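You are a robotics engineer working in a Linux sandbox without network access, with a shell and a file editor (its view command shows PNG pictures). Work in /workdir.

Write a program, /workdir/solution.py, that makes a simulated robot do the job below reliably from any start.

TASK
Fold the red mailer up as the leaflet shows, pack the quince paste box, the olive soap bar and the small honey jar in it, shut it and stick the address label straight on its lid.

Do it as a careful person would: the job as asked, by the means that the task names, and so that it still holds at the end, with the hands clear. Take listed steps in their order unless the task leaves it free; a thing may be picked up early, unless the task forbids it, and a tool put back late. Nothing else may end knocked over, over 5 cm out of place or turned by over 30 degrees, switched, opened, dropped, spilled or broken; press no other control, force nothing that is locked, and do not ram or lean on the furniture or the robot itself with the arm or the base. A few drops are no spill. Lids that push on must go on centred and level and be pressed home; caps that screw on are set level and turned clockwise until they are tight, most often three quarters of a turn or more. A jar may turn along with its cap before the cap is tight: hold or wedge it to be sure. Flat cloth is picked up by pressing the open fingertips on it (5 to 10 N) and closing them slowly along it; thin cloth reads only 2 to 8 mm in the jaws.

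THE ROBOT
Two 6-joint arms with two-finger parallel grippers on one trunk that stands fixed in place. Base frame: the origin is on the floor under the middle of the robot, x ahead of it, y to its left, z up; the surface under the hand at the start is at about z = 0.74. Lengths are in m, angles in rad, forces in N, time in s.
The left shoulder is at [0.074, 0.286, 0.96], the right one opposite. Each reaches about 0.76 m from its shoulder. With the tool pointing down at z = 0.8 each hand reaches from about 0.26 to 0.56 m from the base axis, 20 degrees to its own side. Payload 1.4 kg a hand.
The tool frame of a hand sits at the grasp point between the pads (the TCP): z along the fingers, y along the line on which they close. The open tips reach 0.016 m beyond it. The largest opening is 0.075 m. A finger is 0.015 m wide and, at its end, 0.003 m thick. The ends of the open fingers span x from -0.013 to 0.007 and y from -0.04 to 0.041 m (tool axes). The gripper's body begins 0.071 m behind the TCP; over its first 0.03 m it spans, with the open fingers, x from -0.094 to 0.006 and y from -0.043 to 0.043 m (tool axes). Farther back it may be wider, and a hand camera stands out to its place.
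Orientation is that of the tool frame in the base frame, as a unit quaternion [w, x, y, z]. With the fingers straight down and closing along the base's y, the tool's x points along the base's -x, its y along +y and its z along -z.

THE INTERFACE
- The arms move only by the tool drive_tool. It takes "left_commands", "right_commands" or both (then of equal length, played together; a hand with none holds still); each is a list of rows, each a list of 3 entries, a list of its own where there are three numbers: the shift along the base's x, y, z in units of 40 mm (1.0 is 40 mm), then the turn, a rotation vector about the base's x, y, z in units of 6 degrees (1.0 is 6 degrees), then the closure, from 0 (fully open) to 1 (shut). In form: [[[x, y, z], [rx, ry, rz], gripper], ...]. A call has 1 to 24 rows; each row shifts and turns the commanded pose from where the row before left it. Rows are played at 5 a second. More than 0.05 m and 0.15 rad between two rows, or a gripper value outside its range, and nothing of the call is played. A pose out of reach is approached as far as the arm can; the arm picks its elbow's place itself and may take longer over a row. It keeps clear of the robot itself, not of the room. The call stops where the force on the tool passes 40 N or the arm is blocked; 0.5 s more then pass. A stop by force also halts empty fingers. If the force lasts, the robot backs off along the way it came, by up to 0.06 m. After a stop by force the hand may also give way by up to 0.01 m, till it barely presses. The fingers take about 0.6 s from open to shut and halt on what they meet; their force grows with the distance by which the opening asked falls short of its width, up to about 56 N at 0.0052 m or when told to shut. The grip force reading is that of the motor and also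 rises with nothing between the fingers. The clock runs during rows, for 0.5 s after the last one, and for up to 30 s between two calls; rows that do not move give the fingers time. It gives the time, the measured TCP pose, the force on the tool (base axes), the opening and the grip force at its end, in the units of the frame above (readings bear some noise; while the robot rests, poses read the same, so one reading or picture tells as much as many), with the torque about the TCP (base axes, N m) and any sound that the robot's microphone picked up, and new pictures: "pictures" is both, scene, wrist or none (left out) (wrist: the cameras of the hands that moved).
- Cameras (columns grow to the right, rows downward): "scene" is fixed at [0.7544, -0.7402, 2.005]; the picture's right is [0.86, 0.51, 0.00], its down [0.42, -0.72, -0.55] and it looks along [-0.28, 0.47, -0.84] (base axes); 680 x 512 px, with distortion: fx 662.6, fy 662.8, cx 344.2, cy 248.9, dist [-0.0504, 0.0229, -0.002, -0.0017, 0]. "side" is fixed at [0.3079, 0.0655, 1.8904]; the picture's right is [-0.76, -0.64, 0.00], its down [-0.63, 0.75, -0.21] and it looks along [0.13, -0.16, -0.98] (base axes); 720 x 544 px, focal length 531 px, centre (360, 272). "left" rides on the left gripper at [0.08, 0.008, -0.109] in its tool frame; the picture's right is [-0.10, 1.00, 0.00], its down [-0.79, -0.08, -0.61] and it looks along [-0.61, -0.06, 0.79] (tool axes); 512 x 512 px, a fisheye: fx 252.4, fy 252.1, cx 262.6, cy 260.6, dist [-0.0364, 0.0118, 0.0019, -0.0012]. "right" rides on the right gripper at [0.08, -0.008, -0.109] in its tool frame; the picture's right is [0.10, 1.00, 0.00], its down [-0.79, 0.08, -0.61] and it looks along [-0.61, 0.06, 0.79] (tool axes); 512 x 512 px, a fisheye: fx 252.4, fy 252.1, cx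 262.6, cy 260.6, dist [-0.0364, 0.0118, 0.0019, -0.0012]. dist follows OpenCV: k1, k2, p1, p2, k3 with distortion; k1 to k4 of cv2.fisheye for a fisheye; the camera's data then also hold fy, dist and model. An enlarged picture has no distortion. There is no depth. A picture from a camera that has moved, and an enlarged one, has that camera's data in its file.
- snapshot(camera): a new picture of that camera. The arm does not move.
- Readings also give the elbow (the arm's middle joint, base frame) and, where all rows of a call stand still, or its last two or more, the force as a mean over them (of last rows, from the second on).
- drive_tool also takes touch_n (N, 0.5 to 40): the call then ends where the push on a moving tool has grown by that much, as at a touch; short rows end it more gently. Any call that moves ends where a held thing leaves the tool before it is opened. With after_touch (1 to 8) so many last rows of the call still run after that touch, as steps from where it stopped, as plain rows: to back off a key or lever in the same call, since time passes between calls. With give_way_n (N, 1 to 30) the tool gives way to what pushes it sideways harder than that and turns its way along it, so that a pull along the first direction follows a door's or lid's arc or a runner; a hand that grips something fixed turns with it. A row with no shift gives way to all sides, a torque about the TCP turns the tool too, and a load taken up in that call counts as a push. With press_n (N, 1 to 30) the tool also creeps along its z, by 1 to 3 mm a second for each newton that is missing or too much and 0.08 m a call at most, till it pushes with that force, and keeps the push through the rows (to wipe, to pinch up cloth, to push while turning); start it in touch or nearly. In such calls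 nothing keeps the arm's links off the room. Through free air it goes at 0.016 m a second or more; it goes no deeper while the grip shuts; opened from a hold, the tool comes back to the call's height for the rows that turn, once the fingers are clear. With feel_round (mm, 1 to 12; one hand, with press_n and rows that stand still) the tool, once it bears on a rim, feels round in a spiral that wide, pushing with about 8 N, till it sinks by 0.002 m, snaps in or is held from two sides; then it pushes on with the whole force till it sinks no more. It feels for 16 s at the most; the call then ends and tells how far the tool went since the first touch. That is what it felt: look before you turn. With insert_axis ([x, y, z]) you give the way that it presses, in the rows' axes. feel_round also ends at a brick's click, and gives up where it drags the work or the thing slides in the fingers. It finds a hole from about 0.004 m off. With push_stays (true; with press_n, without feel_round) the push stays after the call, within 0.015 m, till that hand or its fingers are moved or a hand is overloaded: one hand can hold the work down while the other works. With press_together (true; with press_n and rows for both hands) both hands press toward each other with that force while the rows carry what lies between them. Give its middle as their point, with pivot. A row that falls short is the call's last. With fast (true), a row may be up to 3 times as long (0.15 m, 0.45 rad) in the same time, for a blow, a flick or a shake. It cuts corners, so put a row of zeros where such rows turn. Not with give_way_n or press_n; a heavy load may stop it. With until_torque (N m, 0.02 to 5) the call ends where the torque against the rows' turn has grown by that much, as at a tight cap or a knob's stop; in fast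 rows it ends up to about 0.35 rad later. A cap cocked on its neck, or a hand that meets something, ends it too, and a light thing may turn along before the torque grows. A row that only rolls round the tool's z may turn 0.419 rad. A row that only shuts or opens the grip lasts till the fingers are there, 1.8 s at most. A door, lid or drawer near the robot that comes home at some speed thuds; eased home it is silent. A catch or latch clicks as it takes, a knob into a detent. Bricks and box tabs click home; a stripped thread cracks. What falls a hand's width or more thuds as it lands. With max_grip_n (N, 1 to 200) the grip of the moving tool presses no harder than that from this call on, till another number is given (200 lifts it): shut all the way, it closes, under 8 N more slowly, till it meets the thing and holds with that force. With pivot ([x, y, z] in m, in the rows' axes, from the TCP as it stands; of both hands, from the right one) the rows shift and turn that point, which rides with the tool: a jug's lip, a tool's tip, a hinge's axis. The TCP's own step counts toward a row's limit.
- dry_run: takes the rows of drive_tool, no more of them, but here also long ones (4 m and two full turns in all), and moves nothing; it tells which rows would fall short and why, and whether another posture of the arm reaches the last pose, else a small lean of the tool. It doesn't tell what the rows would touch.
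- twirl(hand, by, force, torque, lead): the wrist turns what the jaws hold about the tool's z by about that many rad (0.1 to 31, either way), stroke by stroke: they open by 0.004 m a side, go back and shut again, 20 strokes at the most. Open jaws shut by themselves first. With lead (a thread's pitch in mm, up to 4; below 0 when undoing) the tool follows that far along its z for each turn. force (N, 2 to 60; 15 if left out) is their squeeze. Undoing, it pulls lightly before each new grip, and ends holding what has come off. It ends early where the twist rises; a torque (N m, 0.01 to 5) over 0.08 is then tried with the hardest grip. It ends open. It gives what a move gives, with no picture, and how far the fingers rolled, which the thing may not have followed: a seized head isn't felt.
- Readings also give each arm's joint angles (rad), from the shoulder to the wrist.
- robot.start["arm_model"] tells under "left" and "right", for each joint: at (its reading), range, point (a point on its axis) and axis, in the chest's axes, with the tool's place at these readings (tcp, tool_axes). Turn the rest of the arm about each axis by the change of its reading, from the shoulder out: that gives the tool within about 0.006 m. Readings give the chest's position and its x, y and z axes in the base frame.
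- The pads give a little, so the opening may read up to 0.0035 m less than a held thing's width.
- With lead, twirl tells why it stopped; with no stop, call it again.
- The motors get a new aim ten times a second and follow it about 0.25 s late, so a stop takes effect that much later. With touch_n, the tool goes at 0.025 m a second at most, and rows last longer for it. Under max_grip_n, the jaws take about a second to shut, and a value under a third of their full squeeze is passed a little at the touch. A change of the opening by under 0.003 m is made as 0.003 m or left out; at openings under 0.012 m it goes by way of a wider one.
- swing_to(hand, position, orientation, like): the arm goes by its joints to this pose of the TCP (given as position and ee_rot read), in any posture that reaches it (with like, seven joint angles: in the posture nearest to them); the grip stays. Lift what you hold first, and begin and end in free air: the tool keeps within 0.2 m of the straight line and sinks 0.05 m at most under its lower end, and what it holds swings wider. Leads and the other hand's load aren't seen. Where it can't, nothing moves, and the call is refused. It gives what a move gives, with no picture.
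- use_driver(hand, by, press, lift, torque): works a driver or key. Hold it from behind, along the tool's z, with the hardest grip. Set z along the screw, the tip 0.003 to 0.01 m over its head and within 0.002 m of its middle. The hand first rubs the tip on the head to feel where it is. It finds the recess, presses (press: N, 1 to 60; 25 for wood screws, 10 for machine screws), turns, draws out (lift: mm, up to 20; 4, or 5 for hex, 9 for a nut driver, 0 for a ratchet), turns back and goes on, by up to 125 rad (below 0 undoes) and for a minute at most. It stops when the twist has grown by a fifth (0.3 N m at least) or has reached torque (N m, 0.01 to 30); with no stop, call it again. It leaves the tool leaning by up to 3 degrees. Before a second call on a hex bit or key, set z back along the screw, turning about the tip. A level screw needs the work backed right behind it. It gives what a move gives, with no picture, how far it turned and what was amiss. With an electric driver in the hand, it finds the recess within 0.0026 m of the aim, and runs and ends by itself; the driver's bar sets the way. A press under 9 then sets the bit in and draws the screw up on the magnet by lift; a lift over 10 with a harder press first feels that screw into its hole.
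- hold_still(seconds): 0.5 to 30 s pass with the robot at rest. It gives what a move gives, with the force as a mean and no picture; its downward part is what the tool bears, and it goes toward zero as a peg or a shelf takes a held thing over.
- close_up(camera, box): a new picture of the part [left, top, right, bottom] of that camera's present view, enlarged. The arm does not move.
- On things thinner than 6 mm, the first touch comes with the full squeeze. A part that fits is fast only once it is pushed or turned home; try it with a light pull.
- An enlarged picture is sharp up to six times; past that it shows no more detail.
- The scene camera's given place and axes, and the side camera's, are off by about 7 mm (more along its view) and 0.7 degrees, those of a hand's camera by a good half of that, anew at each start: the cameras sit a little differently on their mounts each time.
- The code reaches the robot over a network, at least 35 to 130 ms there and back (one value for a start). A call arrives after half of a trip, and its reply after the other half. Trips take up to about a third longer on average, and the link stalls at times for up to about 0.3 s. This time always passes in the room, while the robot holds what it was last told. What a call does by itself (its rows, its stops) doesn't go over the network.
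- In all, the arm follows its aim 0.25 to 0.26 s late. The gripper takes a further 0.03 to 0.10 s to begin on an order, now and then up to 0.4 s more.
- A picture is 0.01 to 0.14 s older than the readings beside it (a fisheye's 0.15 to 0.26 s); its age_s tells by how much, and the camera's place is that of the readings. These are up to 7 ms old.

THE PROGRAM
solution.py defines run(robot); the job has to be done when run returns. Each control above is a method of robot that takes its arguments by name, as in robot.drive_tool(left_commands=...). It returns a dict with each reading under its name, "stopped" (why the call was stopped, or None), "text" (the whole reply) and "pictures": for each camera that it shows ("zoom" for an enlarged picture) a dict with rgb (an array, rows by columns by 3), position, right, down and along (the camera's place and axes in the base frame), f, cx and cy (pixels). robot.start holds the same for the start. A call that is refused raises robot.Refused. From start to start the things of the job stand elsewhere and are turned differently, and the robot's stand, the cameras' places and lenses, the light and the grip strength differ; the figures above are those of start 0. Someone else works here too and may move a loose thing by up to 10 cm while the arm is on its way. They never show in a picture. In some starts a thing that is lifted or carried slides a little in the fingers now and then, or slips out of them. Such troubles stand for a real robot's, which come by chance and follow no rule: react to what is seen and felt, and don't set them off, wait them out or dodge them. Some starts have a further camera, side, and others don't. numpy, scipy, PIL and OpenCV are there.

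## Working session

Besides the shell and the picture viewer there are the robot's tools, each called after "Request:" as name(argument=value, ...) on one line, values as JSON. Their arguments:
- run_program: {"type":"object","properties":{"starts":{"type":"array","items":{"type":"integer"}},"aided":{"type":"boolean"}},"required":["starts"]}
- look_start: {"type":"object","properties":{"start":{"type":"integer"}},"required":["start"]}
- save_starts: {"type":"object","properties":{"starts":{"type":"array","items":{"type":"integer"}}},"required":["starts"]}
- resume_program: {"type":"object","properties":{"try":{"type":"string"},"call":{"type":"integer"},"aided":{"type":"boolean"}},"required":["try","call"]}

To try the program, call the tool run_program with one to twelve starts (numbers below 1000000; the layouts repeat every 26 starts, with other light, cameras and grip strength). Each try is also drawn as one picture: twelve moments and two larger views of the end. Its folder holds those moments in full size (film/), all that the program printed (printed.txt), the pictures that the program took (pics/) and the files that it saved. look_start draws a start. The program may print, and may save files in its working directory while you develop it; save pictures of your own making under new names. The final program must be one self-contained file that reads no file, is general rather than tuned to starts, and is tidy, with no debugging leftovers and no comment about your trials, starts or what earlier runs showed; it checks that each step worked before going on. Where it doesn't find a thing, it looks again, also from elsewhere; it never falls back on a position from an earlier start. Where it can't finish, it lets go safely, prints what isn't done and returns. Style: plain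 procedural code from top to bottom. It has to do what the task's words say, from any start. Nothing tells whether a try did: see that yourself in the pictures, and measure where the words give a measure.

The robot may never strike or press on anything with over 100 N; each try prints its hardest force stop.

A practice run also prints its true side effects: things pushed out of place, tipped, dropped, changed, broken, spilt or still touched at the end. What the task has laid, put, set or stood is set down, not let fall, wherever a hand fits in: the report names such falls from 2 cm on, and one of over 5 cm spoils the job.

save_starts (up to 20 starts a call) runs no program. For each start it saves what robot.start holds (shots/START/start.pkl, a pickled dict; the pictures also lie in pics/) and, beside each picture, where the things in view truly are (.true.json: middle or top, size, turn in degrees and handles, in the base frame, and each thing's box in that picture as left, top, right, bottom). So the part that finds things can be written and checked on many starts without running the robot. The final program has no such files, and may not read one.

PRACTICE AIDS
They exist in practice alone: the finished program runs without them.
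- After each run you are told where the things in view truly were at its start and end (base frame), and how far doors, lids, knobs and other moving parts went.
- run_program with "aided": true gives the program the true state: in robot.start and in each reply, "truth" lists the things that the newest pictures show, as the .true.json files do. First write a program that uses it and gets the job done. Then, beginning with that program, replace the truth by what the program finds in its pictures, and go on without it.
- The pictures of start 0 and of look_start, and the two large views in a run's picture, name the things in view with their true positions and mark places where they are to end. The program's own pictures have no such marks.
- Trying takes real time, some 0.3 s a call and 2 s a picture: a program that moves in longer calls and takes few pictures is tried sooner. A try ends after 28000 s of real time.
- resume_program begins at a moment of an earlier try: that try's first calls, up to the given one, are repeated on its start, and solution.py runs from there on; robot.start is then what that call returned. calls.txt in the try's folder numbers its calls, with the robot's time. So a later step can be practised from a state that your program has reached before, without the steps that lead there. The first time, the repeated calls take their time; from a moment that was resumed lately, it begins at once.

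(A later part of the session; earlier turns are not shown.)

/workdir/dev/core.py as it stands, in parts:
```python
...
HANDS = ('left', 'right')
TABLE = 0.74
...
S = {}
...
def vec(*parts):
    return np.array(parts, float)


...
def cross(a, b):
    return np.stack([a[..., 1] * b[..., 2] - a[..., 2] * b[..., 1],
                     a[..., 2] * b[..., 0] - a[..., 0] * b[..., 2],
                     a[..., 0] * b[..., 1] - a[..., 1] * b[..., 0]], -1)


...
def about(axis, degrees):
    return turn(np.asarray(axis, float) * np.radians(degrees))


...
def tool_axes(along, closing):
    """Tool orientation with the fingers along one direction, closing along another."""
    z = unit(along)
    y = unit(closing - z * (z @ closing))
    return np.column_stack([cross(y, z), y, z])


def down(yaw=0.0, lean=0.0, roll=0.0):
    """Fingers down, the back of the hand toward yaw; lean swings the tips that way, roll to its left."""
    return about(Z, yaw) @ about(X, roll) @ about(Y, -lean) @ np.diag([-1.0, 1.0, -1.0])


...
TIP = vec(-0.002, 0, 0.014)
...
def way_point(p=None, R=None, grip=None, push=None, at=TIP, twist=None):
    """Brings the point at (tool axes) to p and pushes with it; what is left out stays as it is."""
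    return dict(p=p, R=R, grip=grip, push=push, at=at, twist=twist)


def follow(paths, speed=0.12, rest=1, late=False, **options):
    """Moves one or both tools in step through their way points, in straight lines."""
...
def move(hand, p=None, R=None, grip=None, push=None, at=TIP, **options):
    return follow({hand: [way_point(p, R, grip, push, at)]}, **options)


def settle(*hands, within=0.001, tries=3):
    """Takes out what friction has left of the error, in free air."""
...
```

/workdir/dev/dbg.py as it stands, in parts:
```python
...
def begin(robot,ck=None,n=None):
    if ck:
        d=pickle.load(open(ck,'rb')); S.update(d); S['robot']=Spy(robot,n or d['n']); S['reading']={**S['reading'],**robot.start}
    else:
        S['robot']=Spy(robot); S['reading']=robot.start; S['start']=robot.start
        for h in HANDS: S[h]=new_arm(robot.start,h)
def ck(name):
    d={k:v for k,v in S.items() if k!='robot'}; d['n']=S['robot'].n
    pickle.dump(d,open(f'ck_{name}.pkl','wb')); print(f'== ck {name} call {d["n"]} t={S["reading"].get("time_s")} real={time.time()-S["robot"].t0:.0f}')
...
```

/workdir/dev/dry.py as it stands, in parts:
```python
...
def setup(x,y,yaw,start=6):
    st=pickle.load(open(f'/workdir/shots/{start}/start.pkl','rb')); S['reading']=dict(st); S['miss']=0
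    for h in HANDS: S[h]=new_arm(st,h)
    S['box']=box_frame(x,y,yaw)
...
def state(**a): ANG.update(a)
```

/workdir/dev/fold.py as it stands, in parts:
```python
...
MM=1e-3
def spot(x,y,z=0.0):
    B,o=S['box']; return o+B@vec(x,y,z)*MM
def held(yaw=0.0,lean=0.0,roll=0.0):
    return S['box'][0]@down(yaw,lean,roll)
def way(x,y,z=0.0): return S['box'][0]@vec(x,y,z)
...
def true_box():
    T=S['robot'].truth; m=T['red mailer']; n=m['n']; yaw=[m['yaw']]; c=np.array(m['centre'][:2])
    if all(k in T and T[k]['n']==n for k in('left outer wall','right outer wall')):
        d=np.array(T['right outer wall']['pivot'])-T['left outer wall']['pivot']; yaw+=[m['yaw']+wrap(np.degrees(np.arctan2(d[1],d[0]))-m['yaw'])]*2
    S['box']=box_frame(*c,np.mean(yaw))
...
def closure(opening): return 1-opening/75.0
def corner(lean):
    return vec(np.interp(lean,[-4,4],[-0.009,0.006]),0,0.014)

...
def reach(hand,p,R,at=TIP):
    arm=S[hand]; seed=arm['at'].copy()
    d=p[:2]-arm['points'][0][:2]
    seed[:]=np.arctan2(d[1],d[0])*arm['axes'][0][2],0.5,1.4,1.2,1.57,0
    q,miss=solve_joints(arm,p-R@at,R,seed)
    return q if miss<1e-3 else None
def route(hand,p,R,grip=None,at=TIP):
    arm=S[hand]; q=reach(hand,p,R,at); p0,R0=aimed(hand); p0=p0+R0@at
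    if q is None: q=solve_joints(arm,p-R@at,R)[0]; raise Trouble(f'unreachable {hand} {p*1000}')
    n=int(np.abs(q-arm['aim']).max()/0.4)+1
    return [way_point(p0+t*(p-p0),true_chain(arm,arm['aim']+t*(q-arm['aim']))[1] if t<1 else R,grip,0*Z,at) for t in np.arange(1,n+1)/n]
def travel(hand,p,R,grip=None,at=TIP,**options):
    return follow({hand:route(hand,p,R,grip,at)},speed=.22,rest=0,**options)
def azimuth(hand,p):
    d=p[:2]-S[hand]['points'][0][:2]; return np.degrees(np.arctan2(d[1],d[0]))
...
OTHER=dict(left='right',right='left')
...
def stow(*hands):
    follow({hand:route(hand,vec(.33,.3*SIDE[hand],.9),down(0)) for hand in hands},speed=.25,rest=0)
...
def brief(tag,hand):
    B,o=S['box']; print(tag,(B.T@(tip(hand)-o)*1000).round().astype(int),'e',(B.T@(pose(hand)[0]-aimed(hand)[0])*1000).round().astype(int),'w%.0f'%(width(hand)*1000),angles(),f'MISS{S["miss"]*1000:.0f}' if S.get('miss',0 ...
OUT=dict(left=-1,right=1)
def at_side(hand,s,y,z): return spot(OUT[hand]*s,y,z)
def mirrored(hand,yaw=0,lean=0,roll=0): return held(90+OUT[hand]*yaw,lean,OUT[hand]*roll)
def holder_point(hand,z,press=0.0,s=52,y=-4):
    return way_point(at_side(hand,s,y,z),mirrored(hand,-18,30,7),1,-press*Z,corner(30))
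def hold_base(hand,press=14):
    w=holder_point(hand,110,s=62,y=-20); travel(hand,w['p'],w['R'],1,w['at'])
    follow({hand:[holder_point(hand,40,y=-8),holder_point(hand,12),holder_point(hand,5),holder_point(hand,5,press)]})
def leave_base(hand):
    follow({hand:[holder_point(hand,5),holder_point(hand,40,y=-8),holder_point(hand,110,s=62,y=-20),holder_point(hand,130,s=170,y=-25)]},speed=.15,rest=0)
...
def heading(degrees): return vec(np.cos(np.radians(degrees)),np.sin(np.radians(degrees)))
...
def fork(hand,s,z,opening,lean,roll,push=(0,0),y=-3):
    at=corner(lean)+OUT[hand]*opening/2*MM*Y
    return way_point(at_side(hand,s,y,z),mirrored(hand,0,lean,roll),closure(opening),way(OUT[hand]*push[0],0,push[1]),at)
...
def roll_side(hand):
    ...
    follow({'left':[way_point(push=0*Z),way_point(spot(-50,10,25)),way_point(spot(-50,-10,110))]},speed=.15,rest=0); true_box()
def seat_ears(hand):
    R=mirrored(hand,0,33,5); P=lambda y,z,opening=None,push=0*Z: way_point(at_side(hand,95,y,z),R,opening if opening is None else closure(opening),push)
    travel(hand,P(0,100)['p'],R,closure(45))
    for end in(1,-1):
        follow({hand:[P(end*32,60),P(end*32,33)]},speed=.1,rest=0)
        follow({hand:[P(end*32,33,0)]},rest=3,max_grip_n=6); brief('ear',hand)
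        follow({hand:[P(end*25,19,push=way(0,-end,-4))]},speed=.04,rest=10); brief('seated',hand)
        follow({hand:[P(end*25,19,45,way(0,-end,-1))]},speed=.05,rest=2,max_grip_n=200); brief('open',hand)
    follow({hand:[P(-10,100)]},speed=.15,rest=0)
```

Request:
resume_program(try="055_start6", call=175, aided=true)

```text
start 6: the program ran to its end; ended at 389 s after 10 calls; force stops 0; side effects: none; picture: runs/056_start6/film.png
truly, at the start (base frame, m): red mailer middle [0.38, -0.051, 0.741], turned -84.0 degrees; quince paste box middle [0.555, 0.309, 0.749], turned 170.0 degrees; red mailer inside top [0.384, -0.051, 0.743], turned -84.0 degrees; olive soap bar middle [0.338, 0.341, 0.749], turned 68.0 degrees; small honey jar middle [0.404, -0.472, 0.759], turned -104.0 degrees; address label middle [0.532, -0.446, 0.815], turned -114.0 degrees; red mailer left front ear middle [0.276, 0.062, 0.741], turned to -0.0 degrees (shut 90.0, open 0.0); red mailer right inner wall middle [0.4, -0.249, 0.741], turned to 0.0 degrees (shut 90.0, open 0.0); red mailer right wall top middle [0.397, -0.215, 0.741], turned to 0.0 degrees (shut 90.0, open 0.0); red mailer right outer wall middle [0.393, -0.18, 0.741], turned to 0.0 degrees (shut 90.0, open 0.0); red mailer right front ear middle [0.301, -0.182, 0.741], turned to -0.0 degrees (shut 90.0, open 0.0); red mailer left outer wall middle [0.367, 0.078, 0.741], turned to 0.0 degrees (shut 90.0, open 0.0); red mailer left wall top middle [0.363, 0.113, 0.741], turned to 0.0 degrees (shut 90.0, open 0.0); red mailer left inner wall middle [0.36, 0.147, 0.741], turned to 0.0 degrees (shut 90.0, open 0.0); red mailer front wall middle [0.288, -0.06, 0.741], turned to 0.0 degrees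 (shut 90.0, open 0.0); red mailer right back ear middle [0.484, -0.163, 0.741], turned to 0.0 degrees (shut 90.0, open 0.0)
truly, at the end (base frame, m): red mailer middle [0.47, 0.022, 0.741], turned -91.0 degrees; quince paste box middle [0.555, 0.309, 0.749], turned 170.0 degrees; red mailer inside top [0.474, 0.021, 0.743], turned -91.0 degrees; olive soap bar middle [0.338, 0.341, 0.749], turned 68.0 degrees; small honey jar middle [0.404, -0.472, 0.759], turned -104.0 degrees; address label middle [0.532, -0.446, 0.815], turned -114.0 degrees; red mailer right wall top middle [0.468, -0.074, 0.804], turned to 92.8 degrees (shut 90.0, open 0.0); red mailer left front ear middle [0.437, 0.116, 0.773], turned to 92.3 degrees (shut 90.0, open 0.0); red mailer left back ear middle [0.507, 0.119, 0.773], turned to 82.8 degrees (shut 90.0, open 0.0); red mailer right inner wall middle [0.468, -0.07, 0.773], turned to 86.5 degrees (shut 90.0, open 0.0); red mailer right outer wall middle [0.468, -0.077, 0.773], turned to 89.6 degrees (shut 90.0, open 0.0); red mailer front wall middle [0.408, 0.023, 0.773], turned to 88.2 degrees (shut 90.0, open 0.0); red mailer right front ear middle [0.433, -0.073, 0.773], turned to 89.5 degrees (shut 90.0, open 0.0); red mailer right lid wing middle [0.54, -0.09, 0.865], turned to 0.1 degrees (shut 90.0, open 0.0); red mailer back wall middle [0.533, 0.02, 0.773], turned to 88.1 degrees (shut 90.0, open 0.0); red mailer left outer wall middle [0.473, 0.152, 0.742], turned to 0.0 degrees (shut 90.0, open 0.0)
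truly, parts that move: red mailer left front ear turns from 90 (shut) to 0 (open) degrees: -0 at the start, -0 to 92.3 on the way, 92.3 at the end; red mailer right inner wall turns from 90 (shut) to 0 (open) degrees: 0 at the start, 0 to 110.1 on the way, 86.5 at the end; red mailer right wall top turns from 90 (shut) to 0 (open) degrees: 0 at the start, 0 to 94 on the way, 92.8 at the end; red mailer right outer wall turns from 90 (shut) to 0 (open) degrees: 0 at the start, 0 to 90.4 on the way, 89.6 at the end; red mailer right front ear turns from 90 (shut) to 0 (open) degrees: -0 at the start, -0 to 92.5 on the way, 89.5 at the end; red mailer left outer wall turns from 90 (shut) to 0 (open) degrees: 0 at the start, 0 to 0 on the way, 0 at the end; red mailer left wall top turns from 90 (shut) to 0 (open) degrees: 0 at the start, 0 to 0.1 on the way, 0.1 at the end; red mailer left inner wall turns from 90 (shut) to 0 (open) degrees: 0 at the start, 0 to 0 on the way, 0 at the end
over [93  6 82] e [ 0 -1 -1] w0 F=84 B=87 lf=92 rf=90 lb=83 RO=90 RT=78 RI=101 box[470, 22, 741] y-91 t0 
== ck h call 177 t=373.9 real=5
press 0 [93  5 71] e [ 0 -2  0] w0 F=84 B=87 lf=92 rf=90 lb=83 RO=90 RT=79 RI=101 box[470, 22, 741] y-91 t0 
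  ~~ call 179 heard: click, click
press 5 [94  4 69] e [ 1 -3 -1] w0 F=88 B=88 lf=92 rf=90 lb=83 RO=90 RT=81 RI=99 box[470, 22, 741] y-91 t0 
press 10 [94  4 69] e [ 1 -3 -1] w0 F=88 B=88 lf=92 rf=90 lb=83 RO=90 RT=81 RI=99 box[470, 22, 741] y-91 t0 
press 15 [93  3 68] e [ 0 -4 -2] w0 F=88 B=88 lf=92 rf=90 lb=83 RO=90 RT=86 RI=94 box[470, 22, 741] y-91 t0 
press 20 [94  1 66] e [ 1 -6 -4] w0 F=88 B=88 lf=92 rf=90 lb=83 RO=90 RT=94 RI=87 box[470, 22, 741] y-91 t0 
press 28 [97 -2 60] e [  3  -9 -10] w0 F=88 B=88 lf=92 rf=90 lb=83 RO=90 RT=94 RI=86 box[470, 22, 741] y-91 t0 
off [93  7 92] e [ 0 -1 -1] w0 F=88 B=88 lf=92 rf=90 lb=83 RO=90 RT=93 RI=86 box[470, 22, 741] y-91 t0 
free [93  7 92] e [ 0 -1 -1] w0 F=88 B=88 lf=92 rf=90 lb=83 RO=90 RT=93 RI=86 box[470, 22, 741] y-91 t0 
== ck z call 185 t=389.1 real=26
```

```bash
cd /workdir; python3 - <<'E'
s=open('dev/fold.py').read()
a=s.index("def seat_ears")
s=s[:a]+'''def seat_ears(hand):
    travel(hand,at_side(hand,95,0,100),mirrored(hand,0,30,5),closure(45))
    for end,R in((1,mirrored(hand,0,30,5)),(-1,mirrored(hand,0,15,12))):
        P=lambda y,z,opening=None,push=0*Z: way_point(at_side(hand,95,end*y,z),R,opening if opening is None else closure(opening),push)
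        follow({hand:[P(30,65),P(30,40)]},speed=.1,rest=0)
        follow({hand:[P(30,40,0)]},rest=3,max_grip_n=6); brief('ear',hand)
        follow({hand:[P(24,29,push=way(0,-end,-4))]},speed=.04,rest=10); brief('seated',hand)
        follow({hand:[P(24,29,45)]},speed=.05,rest=2,max_grip_n=200); brief('open',hand)
    follow({hand:[P(10,100)]},speed=.15,rest=0)
def clicks(): return sum(l.count('click') for l in S['reading']['text'].split('\\n') if l.startswith('heard'))
def lock_side(hand):
    F=lambda *a,**k: fork(hand,*a,**k)
    follow({hand:[F(76,36,28,25,6),F(76,24,28,25,4,(0,-2)),F(84,24,18,25,2),F(90,24,9,25,0)]},speed=.05,rest=0)
    move(hand,grip=1,rest=4); brief('full',hand)
    follow({hand:[way_point(push=-16*Z)]},rest=6,max_grip_n=7); brief('drag',hand)
    follow({hand:[way_point(push=0*Z),way_point(grip=closure(26))]},rest=2,max_grip_n=200)
    R=mirrored(hand,0,25,0); P=lambda z,push=0,g=None: way_point(at_side(hand,93,0,z),R,g,-push*Z,corner(25))
    follow({hand:[P(20),P(85)]},speed=.1,rest=0); follow({hand:[P(80,0,1)]},rest=3); brief('over',hand)
    follow({hand:[P(67),P(67,20)]},speed=.05,rest=3); brief('press',hand)
    follow({hand:[P(67),P(110)]},speed=.1,rest=0)
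'''
open('dev/fold.py','w').write(s)
E
cat > solution.py <<'E'
import sys
sys.path.insert(0,'/workdir/dev')
from fold import *
@main
def run(robot):
    begin(robot,'/workdir/runs/056_start6/ck_z.pkl'); true_box()
    travel('right',at_side('right',200,-25,130),mirrored('right',0,20,10),1)
    leave_base('left'); hold_base('right',press=20); true_box()
    roll_side('left'); lock_side('left'); ck('i')
    travel('left',at_side('left',200,-25,130),mirrored('left',0,20,10),1)
    leave_base('right'); stow(*HANDS); true_box(); ck('j')
    S['robot'].snapshot(camera='scene')
E
```

```text
(no output)
```

Request:
resume_program(try="056_start6", call=185, aided=true)

```text
start 6: the program ran to its end; ended at 443 s after 29 calls; force stops 0; side effects: none; picture: runs/057_start6/film.png
truly, at the start (base frame, m): red mailer middle [0.38, -0.051, 0.741], turned -84.0 degrees; quince paste box middle [0.555, 0.309, 0.749], turned 170.0 degrees; red mailer inside top [0.384, -0.051, 0.743], turned -84.0 degrees; olive soap bar middle [0.338, 0.341, 0.749], turned 68.0 degrees; small honey jar middle [0.404, -0.472, 0.759], turned -104.0 degrees; address label middle [0.532, -0.446, 0.815], turned -114.0 degrees; red mailer left front ear middle [0.276, 0.062, 0.741], turned to -0.0 degrees (shut 90.0, open 0.0); red mailer right inner wall middle [0.4, -0.249, 0.741], turned to 0.0 degrees (shut 90.0, open 0.0); red mailer right wall top middle [0.397, -0.215, 0.741], turned to 0.0 degrees (shut 90.0, open 0.0); red mailer right outer wall middle [0.393, -0.18, 0.741], turned to 0.0 degrees (shut 90.0, open 0.0); red mailer right front ear middle [0.301, -0.182, 0.741], turned to -0.0 degrees (shut 90.0, open 0.0); red mailer left outer wall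 middle [0.367, 0.078, 0.741], turned to 0.0 degrees (shut 90.0, open 0.0); red mailer left wall top middle [0.363, 0.113, 0.741], turned to 0.0 degrees (shut 90.0, open 0.0); red mailer left inner wall middle [0.36, 0.147, 0.741], turned to 0.0 degrees (shut 90.0, open 0.0); red mailer front wall middle [0.288, -0.06, 0.741], turned to 0.0 degrees (shut 90.0, open 0.0); red mailer right back ear middle [0.484, -0.163, 0.741], turned to 0.0 degrees (shut 90.0, open 0.0)
truly, at the end (base frame, m): red mailer middle [0.47, 0.021, 0.741], turned -91.0 degrees; quince paste box middle [0.555, 0.309, 0.749], turned 170.0 degrees; red mailer inside top [0.474, 0.021, 0.743], turned -91.0 degrees; olive soap bar middle [0.338, 0.341, 0.749], turned 68.0 degrees; small honey jar middle [0.404, -0.472, 0.759], turned -104.0 degrees; address label middle [0.532, -0.446, 0.815], turned -114.0 degrees; red mailer left wall top middle [0.473, 0.159, 0.793], turned to 56.3 degrees (shut 90.0, open 0.0); red mailer left inner wall middle [0.473, 0.133, 0.815], turned to 37.8 degrees (shut 90.0, open 0.0); red mailer left front ear middle [0.437, 0.117, 0.773], turned to 89.4 degrees (shut 90.0, open 0.0); red mailer left outer wall middle [0.473, 0.14, 0.766], turned to 50.4 degrees (shut 90.0, open 0.0); red mailer left lid wing middle [0.545, 0.13, 0.865], turned to 0.0 degrees (shut 90.0, open 0.0); red mailer left back ear middle [0.507, 0.118, 0.773], turned to 85.5 degrees (shut 90.0, open 0.0); red mailer right wall top middle [0.468, -0.074, 0.804], turned to 92.8 degrees (shut 90.0, open 0.0); red mailer right outer wall middle [0.468, -0.077, 0.773], turned to 89.6 degrees (shut 90.0, open 0.0); red mailer right inner wall middle [0.468, -0.07, 0.773], turned to 86.5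 degrees (shut 90.0, open 0.0); red mailer right lid wing middle [0.54, -0.09, 0.865], turned to 0.1 degrees (shut 90.0, open 0.0)
truly, parts that move: red mailer left front ear turns from 90 (shut) to 0 (open) degrees: -0 at the start, -0 to 92.3 on the way, 89.4 at the end; red mailer right inner wall turns from 90 (shut) to 0 (open) degrees: 0 at the start, 0 to 101 on the way, 86.5 at the end; red mailer right wall top turns from 90 (shut) to 0 (open) degrees: 0 at the start, 0 to 94 on the way, 92.8 at the end; red mailer right outer wall turns from 90 (shut) to 0 (open) degrees: 0 at the start, 0 to 90.4 on the way, 89.6 at the end; red mailer right front ear turns from 90 (shut) to 0 (open) degrees: -0 at the start, -0 to 90 on the way, 89.5 at the end; red mailer left outer wall turns from 90 (shut) to 0 (open) degrees: 0 at the start, 0 to 90.4 on the way, 50.4 at the end; red mailer left wall top turns from 90 (shut) to 0 (open) degrees: 0 at the start, 0 to 99.5 on the way, 56.3 at the end; red mailer left inner wall turns from 90 (shut) to 0 (open) degrees: 0 at the start, 0 to 66.4 on the way, 37.8 at the end
lift [-121    4  109] e [5 0 2] w0 F=88 rf=90 rb=90 LO=69 LT=8 LI=23 RO=90 RT=93 RI=86 box[470, 22, 741] y-91 t0 
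curl [ 1. -2. -4.] [-145    2   79] e [ 1 -2 -3] w64 F=88 lf=92 rf=90 rb=90 LO=69 LT=6 LI=20 RO=90 RT=93 RI=86 box[470, 22, 741] y-91 t0 
curl [ 1. -3. -5.] [-107    0   76] e [ 1 -5 -7] w64 lf=92 rf=90 lb=90 rb=90 LO=90 LT=6 LI=19 RO=90 RT=93 RI=86 box[470, 22, 741] y-91 t0 
curl [-3. -1. -3.] [-87   2  71] e [-2 -5 -9] w64 lf=92 rf=90 lb=90 rb=90 LO=90 LT=23 LI=32 RO=90 RT=93 RI=86 box[470, 22, 741] y-91 t0 
curl [-2.  0. -1.] [-81   4  65] e [-3 -5 -8] w61 lf=92 rf=90 lb=90 rb=90 LO=90 LT=44 LI=32 RO=90 RT=93 RI=86 box[470, 22, 741] y-91 t0 
curl [0. 1. 2.] [-77   5  58] e [-2 -3 -6] w55 lf=92 rf=90 lb=90 rb=90 LO=90 LT=65 LI=32 RO=90 RT=93 RI=86 box[470, 22, 741] y-91 t0 
curl [4. 1. 4.] [-76   5  50] e [ 2 -3 -4] w44 lf=92 rf=90 lb=90 rb=90 LO=90 LT=86 LI=31 RO=90 RT=93 RI=86 box[470, 22, 741] y-91 t0 
curl [ 5.  2. 10.] [-81   6  46] e [ 5 -1  5] w29 lf=92 rf=90 lb=90 rb=90 LO=90 LT=100 LI=38 RO=90 RT=93 RI=86 box[470, 22, 741] y-91 t0 
  !! call 201 stopped stopped in row 3 (left hand): the held thing left the tool; the commanded pose is now the measured one
curl [8. 2. 8.] [-84   7  39] e [11  0 10] w20 lf=91 rf=90 lb=90 rb=90 LO=90 LT=99 LI=60 RO=90 RT=93 RI=86 box[470, 21, 741] y-91 t0 
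full [-88   9  36] e [6 5 9] w19 lf=90 rf=90 lb=90 rb=90 LO=89 LT=96 LI=66 RO=90 RT=93 RI=86 box[470, 21, 741] y-91 t0 
drag [-86   6  33] e [8 2 5] w20 lf=90 rf=90 lb=90 rb=90 LO=89 LT=96 LI=66 RO=90 RT=93 RI=86 box[470, 21, 741] y-91 t0 
over [-89   6  83] e [ 4 -1 -1] w0 F=88 lf=89 rf=90 lb=86 rb=90 LT=65 LI=42 RO=90 RT=93 RI=86 box[470, 21, 741] y-91 t0 
press [-89   1  66] e [ 4 -6 -4] w0 lf=89 rf=90 lb=86 rb=90 LO=49 LT=68 LI=51 RO=90 RT=93 RI=86 box[470, 21, 741] y-91 t0 
== ck i call 210 t=436.4 real=82
== ck j call 213 t=443.0 real=89
== ck z call 214 t=443.0 real=90
```

```bash
cd /workdir; python3 - <<'E'
s=open('dev/fold.py').read()
s=s.replace("""    follow({hand:[F(76,36,28,25,6),F(76,24,28,25,4,(0,-2)),F(84,24,18,25,2),F(90,24,9,25,0)]},speed=.05,rest=0)
    move(hand,grip=1,rest=4); brief('full',hand)
""","""    follow({hand:[F(68,36,34,25,6),F(68,5,34,25,4,(0,-8))]},speed=.05,rest=2); brief('low',hand)
    follow({hand:[F(70,5,32,25,4),F(90,5,9,25,0),way_point(grip=1)]},speed=.05,rest=4); brief('foot',hand)
    follow({hand:[F(87,5,16,25,0),F(87,22,16,25,0)]},speed=.05,rest=1); brief('up',hand)
    move(hand,grip=1,rest=4); brief('full',hand)
""")
open('dev/fold.py','w').write(s)
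E
sed -i "s#roll_side('left'); lock_side#roll_side('left'); ck('h'); lock_side#" solution.py
```

```text
(no output)
```

Request:
resume_program(try="056_start6", call=185, aided=true)

```text
start 6: the program ran to its end; ended at 425 s after 18 calls; force stops 1, the hardest at 40 N; side effects: fp box is still touched; fp box left side is still touched; fp box left inner is still touched; picture: runs/058_start6/film.png
truly, at the start (base frame, m): red mailer middle [0.38, -0.051, 0.741], turned -84.0 degrees; quince paste box middle [0.555, 0.309, 0.749], turned 170.0 degrees; red mailer inside top [0.384, -0.051, 0.743], turned -84.0 degrees; olive soap bar middle [0.338, 0.341, 0.749], turned 68.0 degrees; small honey jar middle [0.404, -0.472, 0.759], turned -104.0 degrees; address label middle [0.532, -0.446, 0.815], turned -114.0 degrees; red mailer left front ear middle [0.276, 0.062, 0.741], turned to -0.0 degrees (shut 90.0, open 0.0); red mailer right inner wall middle [0.4, -0.249, 0.741], turned to 0.0 degrees (shut 90.0, open 0.0); red mailer right wall top middle [0.397, -0.215, 0.741], turned to 0.0 degrees (shut 90.0, open 0.0); red mailer right outer wall middle [0.393, -0.18, 0.741], turned to 0.0 degrees (shut 90.0, open 0.0); red mailer right front ear middle [0.301, -0.182, 0.741], turned to -0.0 degrees (shut 90.0, open 0.0); red mailer left outer wall middle [0.367, 0.078, 0.741], turned to 0.0 degrees (shut 90.0, open 0.0); red mailer left wall top middle [0.363, 0.113, 0.741], turned to 0.0 degrees (shut 90.0, open 0.0); red mailer left inner wall middle [0.36, 0.147, 0.741], turned to 0.0 degrees (shut 90.0, open 0.0); red mailer front wall middle [0.288, -0.06, 0.741], turned to 0.0 degrees (shut 90.0, open 0.0); red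 mailer right back ear middle [0.484, -0.163, 0.741], turned to 0.0 degrees (shut 90.0, open 0.0)
truly, at the end (base frame, m): red mailer middle [0.471, 0.021, 0.741], turned -91.0 degrees; quince paste box middle [0.555, 0.309, 0.749], turned 170.0 degrees; olive soap bar middle [0.338, 0.341, 0.749], turned 68.0 degrees; small honey jar middle [0.404, -0.472, 0.759], turned -104.0 degrees; address label middle [0.532, -0.446, 0.815], turned -114.0 degrees; red mailer left outer wall middle [0.473, 0.119, 0.773], turned to 89.8 degrees (shut 90.0, open 0.0); red mailer left inner wall middle [0.473, 0.112, 0.775], turned to 106.2 degrees (shut 90.0, open 0.0); red mailer right inner wall middle [0.469, -0.071, 0.773], turned to 86.5 degrees (shut 90.0, open 0.0); red mailer left wall top middle [0.473, 0.116, 0.805], turned to 74.1 degrees (shut 90.0, open 0.0); red mailer right outer wall middle [0.469, -0.078, 0.773], turned to 89.6 degrees (shut 90.0, open 0.0); red mailer right wall top middle [0.469, -0.075, 0.804], turned to 92.8 degrees (shut 90.0, open 0.0); red mailer front wall middle [0.409, 0.022, 0.773], turned to 87.9 degrees (shut 90.0, open 0.0); red mailer back wall middle [0.534, 0.019, 0.773], turned to 87.8 degrees (shut 90.0, open 0.0); red mailer left lid wing middle [0.546, 0.13, 0.865], turned to 0.0 degrees (shut 90.0, open 0.0); red mailer lid middle [0.544, 0.019, 0.864], turned to -6.6 degrees (shut 90.0, open 0.0); red mailer right lid wing middle [0.542, -0.091, 0.865], turned to 0.1 degrees (shut 90.0, open 0.0)
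truly, parts that move: red mailer left front ear turns from 90 (shut) to 0 (open) degrees: -0 at the start, -0 to 92.3 on the way, 89.6 at the end; red mailer right inner wall turns from 90 (shut) to 0 (open) degrees: 0 at the start, 0 to 86.5 on the way, 86.5 at the end; red mailer right wall top turns from 90 (shut) to 0 (open) degrees: 0 at the start, 0 to 92.8 on the way, 92.8 at the end; red mailer right outer wall turns from 90 (shut) to 0 (open) degrees: 0 at the start, 0 to 89.6 on the way, 89.6 at the end; red mailer right front ear turns from 90 (shut) to 0 (open) degrees: -0 at the start, -0 to 89.5 on the way, 89.5 at the end; red mailer left outer wall turns from 90 (shut) to 0 (open) degrees: 0 at the start, 0 to 90.4 on the way, 89.8 at the end; red mailer left wall top turns from 90 (shut) to 0 (open) degrees: 0 at the start, 0 to 99.4 on the way, 74.1 at the end; red mailer left inner wall turns from 90 (shut) to 0 (open) degrees: 0 at the start, 0 to 106.2 on the way, 106.2 at the end
lift [-122    3  108] e [ 4 -1  2] w0 F=88 B=88 rf=90 LO=69 LT=8 LI=22 RO=90 RT=93 RI=86 box[470, 22, 741] y-91 t0 
curl [-0. -2. -4.] [-146    2   79] e [ 0 -2 -4] w64 F=88 lf=92 rf=90 lb=88 LO=69 LT=6 LI=20 RO=90 RT=93 RI=86 box[470, 22, 741] y-91 t0 
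curl [ 1. -3. -6.] [-107    0   75] e [ 1 -5 -8] w64 F=88 lf=92 rf=90 lb=90 LO=90 LT=6 LI=19 RO=90 RT=93 RI=86 box[470, 22, 741] y-91 t0 
curl [-3. -1. -2.] [-87   3  72] e [-3 -5 -8] w64 F=88 lf=92 rf=90 lb=90 LO=90 LT=22 LI=32 RO=90 RT=93 RI=86 box[470, 22, 741] y-91 t0 
curl [-3.  1. -1.] [-82   5  65] e [-4 -4 -8] w61 F=88 lf=92 rf=90 lb=90 LO=90 LT=44 LI=33 RO=90 RT=93 RI=86 box[470, 22, 741] y-91 t0 
curl [0. 1. 1.] [-77   5  58] e [-3 -3 -7] w55 F=88 lf=92 rf=90 lb=90 LO=90 LT=65 LI=32 RO=90 RT=93 RI=86 box[470, 22, 741] y-91 t0 
curl [5. 1. 5.] [-76   5  51] e [ 2 -2 -3] w44 F=88 lf=92 rf=90 lb=90 LO=90 LT=85 LI=30 RO=90 RT=93 RI=86 box[470, 22, 741] y-91 t0 
curl [5. 1. 9.] [-81   6  44] e [ 5 -1  5] w30 F=88 lf=92 rf=90 lb=90 LO=90 LT=99 LI=40 RO=90 RT=93 RI=86 box[470, 21, 741] y-91 t0 
curl [8. 2. 8.] [-84   6  39] e [11  1  9] w20 F=88 lf=92 rf=90 lb=90 LO=90 LT=99 LI=60 RO=90 RT=93 RI=86 box[470, 21, 741] y-91 t0 
== ck h call 201 t=421.1 real=46
low [-84  -4   6] e [ 2 -8 -1] w34 F=88 lf=90 rf=90 lb=90 LO=89 LT=98 LI=61 RO=90 RT=93 RI=86 box[470, 21, 741] y-91 t0 
  !! call 203 stopped stopped in row 5 (right hand): the force on the tool passed its limit at 40 N (the readings are from after the stop); the commanded pose is now the measured one
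  ~~ call 203 stops so far: 1, the hardest at 40 N
  File "solution.py", line 9, in run
    roll_side('left'); ck('h'); lock_side('left'); ck('i')
                                ~~~~~~~~~^^^^^^^^
  File "/workdir/dev/fold.py", line 248, in lock_side
    follow({hand:[F(70,5,32,25,4),F(90,5,9,25,0),way_point(grip=1)]},speed=.05,rest=4); brief('foot',hand)
    ~~~~~~^^^^^^^^^^^^^^^^^^^^^^^^^^^^^^^^^^^^^^^^^^^^^^^^^^^^^^^^^^^^^^^^^^^^^^^^^^^^
 Balked('the arm was held up')
== ck z call 203 t=424.9 real=54
```

```bash
cd /workdir; python3 - <<'E'
s=open('dev/fold.py').read()
s=s.replace("""    follow({hand:[F(68,36,34,25,6),F(68,5,34,25,4,(0,-8))]},speed=.05,rest=2); brief('low',hand)""",
"""    follow({hand:[F(68,36,34,25,6),F(68,5,34,25,4,(0,-8))],OTHER[hand]:[holder_point(OTHER[hand],5,9)]},speed=.05,rest=2); brief('low',hand)""")
open('dev/fold.py','w').write(s)
E
cat > dev/shut.py <<'E'
from fold import *
SLOTS={'quince paste box':('left',(-44,4),90,25,45,18,8),'olive soap bar':('left',(26,-19),0,10,42,18,8),'small honey jar':('right',(38,30),90,36,44,38,14)}
def margin(hand,p,R,at=TIP):
    q=reach(hand,p,R,at); return -1 if q is None else np.minimum(q-S[hand]['low'],S[hand]['high']-q).min()
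def pack(name,centre,yaw):
    hand,(x,y),slot_yaw,lean,wide,tall,grip_n=SLOTS[name]; at=corner(lean); z=max(4,tall-24)*MM
    p=vec(*centre[:2],TABLE+z)
    yaws=[yaw,yaw+180] if tall<30 else [azimuth(hand,p)]
    R=max([down(a,lean) for a in yaws],key=lambda R:margin(hand,p,R,at)); p=p-R[:,0]*vec(1,1,0)*-0.004
    travel(hand,p+.08*Z,R,0,at); follow({hand:[way_point(p+.03*Z,at=at)]},rest=0); settle(hand)
    follow({hand:[way_point(p,at=at)]},speed=.06); follow({hand:[way_point(grip=1,at=at)]},rest=4,max_grip_n=grip_n); brief('grip',hand)
    follow({hand:[way_point(p+.10*Z,at=at)]},rest=0,carrying=True)
    R=held(slot_yaw,lean); p=spot(x,y,3)+z*Z-R[:,0]*vec(1,1,0)*-0.004
    travel(hand,p+.10*Z-way(0,.015),R,at=at,carrying=True); follow({hand:[way_point(p+.03*Z,at=at)]},speed=.08,rest=0,carrying=True); settle(hand)
    follow({hand:[way_point(p,at=at),way_point(push=-1.5*Z,at=at)]},speed=.04,rest=2); brief('set',hand)
    follow({hand:[way_point(grip=closure(wide+8),push=0*Z,at=at)]},rest=2,max_grip_n=200)
    follow({hand:[way_point(p+.04*Z,at=at),way_point(p+.12*Z-way(0,.02),at=at)]},rest=0); stow(hand)
def lid_axes(b):
    """along the lid from its hinge, and its inner normal, at b degrees from shut"""
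    return vec(0,*heading(180-b)),vec(0,*heading(270-b))
HINGE=vec(0,62.5,64.5)
def wing_point(hand,b,w,r,d,off=0):
    along,inner=lid_axes(b); c,s=heading(w); out=c*X+s*inner; normal=c*inner-s*X
    return HINGE+87*X+r*along+d*out-off*normal,along,out,normal
def side_way(hand,v): return way(OUT[hand]*v[0],*v[1:])
def wing_pinch(hand,b,w,opening,back=0,slant=40,moment=0):
    p,along,out,normal=wing_point(hand,b,w,80,35); c,s=heading(slant); axis=c*along+s*out
    R=tool_axes(side_way(hand,-axis),OUT[hand]*side_way(hand,normal))
    if R[:,0]@side_way(hand,out)<0: R=R@about(Z,180)
    return way_point(at_side(hand,*(p+back*axis)),R,closure(opening),0*Z,twist=moment*OUT[hand]*cross(side_way(hand,out),side_way(hand,normal))*OUT[hand])
def both(f,steps): return {hand:[f(hand,*x) for x in steps] for hand in HANDS}
def crease_wings():
    w=both(wing_pinch,[(92,0,55,55)]); follow({h:route(h,w[h][0]['p'],w[h][0]['R'],w[h][0]['grip']) for h in HANDS},speed=.22,rest=0)
    follow(both(wing_pinch,[(92,0,55)]),speed=.08); follow(both(wing_pinch,[(92,0,0)]),rest=3); brief('pinch','left'); brief('pinch','right')
    follow(both(wing_pinch,[(88,w,0,0,40,.2) for w in (15,30,45,60,75,85,95)]),speed=.15,rest=15); brief('turned','left'); brief('turned','right')
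    follow(both(wing_pinch,[(90,w,0) for w in (75,55)]),speed=.15,rest=0)
    follow(both(wing_pinch,[(90,50,30),(90,50,30,60)]),speed=.15,rest=0); brief('off','left')
def wing_push(hand,b,w,push=0,off=4):
    p,_,_,normal=wing_point(hand,b,w,80,36,off)
    return way_point(at_side(hand,*p),mirrored(hand,-10,20,45),1,side_way(hand,normal)*push)
def tuck_wings():
    w=both(wing_push,[(90,45,0,45)]); follow({h:route(h,w[h][0]['p'],w[h][0]['R'],1) for h in HANDS},speed=.22,rest=0)
    for steps in([(90,45),(90,75,2),(90,105,4)],[(75,106,4),(60,106,4)],[(48,104,4),(38,102,4)],[(38,90,0),(38,90,0,45)]):
        follow(both(wing_push,steps),speed=.08); brief('wings','left')
def tuck_points(b,t,a,c):
    hinge=HINGE[1:]+119.7*heading(180-b); n=heading(270-b+t)
    return hinge+a*heading(180-b+t)-1.5*n,n,hinge-c*heading(180-b)+1.5*heading(90-b)
def tuck_fork(hand,p,opening,roll,push=(0,0),lean=8):
    at=corner(lean)-OUT[hand]*opening/2*MM*Y
    return way_point(spot(0,*p),held(90+OUT[hand]*90,lean,-OUT[hand]*roll),closure(opening),way(0,*push),at)
def tuck_push(hand,b,t,a,roll,push,off=0):
    p,n,_=tuck_points(b,t,a,0); return tuck_fork(hand,p-off*n,60,roll,n*push)
def tuck_straddle(hand,b,t,a,c,down=0):
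    p,n,q=tuck_points(b,t,a,c); gap=q-p
    return tuck_fork(hand,p,np.linalg.norm(gap),np.degrees(np.arctan2(gap[1],gap[0])),(0,-down))
E
cat > dev/d2.py <<'E'
from dry import *
import shut
from shut import *
for n in('brief','settle'): setattr(shut,n,lambda *a,**k:None)
setup(.46,.12,-90); state(F=88,B=88,lid=-7,tk=13,lf=90,lb=90,rf=90,rb=90,LO=90,LT=90,LI=90,RO=90,RT=90,RI=90); LIM[0]=12
stow(*HANDS)
pack('quince paste box',(.555,.309),170); pack('olive soap bar',(.338,.341),68); pack('small honey jar',(.404,-.472),0)
SKIP.update(['lw','rw']); state(lid=2); crease_wings(); SKIP.update(['lid','tk']); tuck_wings()
for x in[(40,13,42,-10,0),(38,70,42,0,0)]: w=tuck_push('left',*x); print(w['p'],w['R'][:,2],w['R']@(w['at']-corner(8))*1000,margin('left',w['p'],w['R'],w['at']))
E
cd dev; python3 d2.py
```

```text
stow:119 l n6 
stow:119 r n3 
pack:10 l n6 lw=-1#4@-45,-50,-29
pack:10 l n3 lw=-1#0@-26,-58,-65
pack:11 l n3 lw=-1#0@-20,-59,-67
pack:11 l n1 lw=9#0@-38,-43,-97
pack:12 l n5 lw=8#1@-42,-43,-92
pack:14 l n6 lw=-1#1@-34,-10,-19 lid=9#2@-67,-17,-46 tk=-1#2@-81,-43,-71
pack:14 l n5 lid=10#4@-97,-20,-55
pack:15 l n5 lid=5#3@-97,-20,-55
pack:16 l n1 lid=5#0@-97,-46,-55 lf=7#0@6,43,-46 lb=12#0@-41,38,-24 lw=5#0@-97,46,-55 LO=9#0@0,44,-49 LT=3#0@0,44,-49 LI=2#0@6,43,-46
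pack:17 l n6 lid=7#0@-97,39,-55 lf=11#0@6,36,-15 lw=7#0@-97,46,-55 LO=12#0@3,38,-27 LT=6#0@3,38,-27 LI=5#0@3,38,-27
stow:119 l n4 
pack:10 l n9 
pack:10 l n3 
pack:11 l n3 
pack:11 l n1 
pack:12 l n5 
pack:14 l n18 
pack:14 l n5 
pack:15 l n5 
pack:16 l n1 F=2#0@0,-41,-43
pack:17 l n6 F=8#0@2,-36,-25
stow:119 l n9 
pack:10 r n6 
pack:10 r n3 
pack:11 r n3 
pack:11 r n1 
pack:12 r n5 
pack:14 r n16 
pack:14 r n5 lid=8#4@-97,-20,-55
pack:15 r n5 lid=4#3@-97,20,-55
pack:16 r n1 lid=4#0@-97,46,-55 rw=5#0@-97,-46,-55 RT=10#0@6,-43,-46 RI=9#0@6,-43,-46
pack:17 r n6 lid=4#0@-97,-46,-55 rw=4#0@-97,-46,-55
stow:119 r n9 Traceback (most recent call last):
  File "/workdir/dev/d2.py", line 8, in <module>
    SKIP.update(['lw','rw']); state(lid=2); crease_wings(); SKIP.update(['lid','tk']); tuck_wings()
                                            ~~~~~~~~~~~~^^
  File "/workdir/dev/shut.py", line 33, in crease_wings
    w=both(wing_pinch,[(92,0,55,55)]); follow({h:route(h,w[h][0]['p'],w[h][0]['R'],w[h][0]['grip']) for h in HANDS},speed=.22,rest=0)
                                                 ~~~~~^^^^^^^^^^^^^^^^^^^^^^^^^^^^^^^^^^^^^^^^^^^^^
  File "/workdir/dev/fold.py", line 66, in route
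    if q is None: q=solve_joints(arm,p-R@at,R)[0]; raise Trouble(f'unreachable {hand} {p*1000}')
                                                   ^^^^^^^^^^^^^^^^^^^^^^^^^^^^^^^^^^^^^^^^^^^^^
core.Trouble: unreachable left [526.8 277.4 926.6]
```

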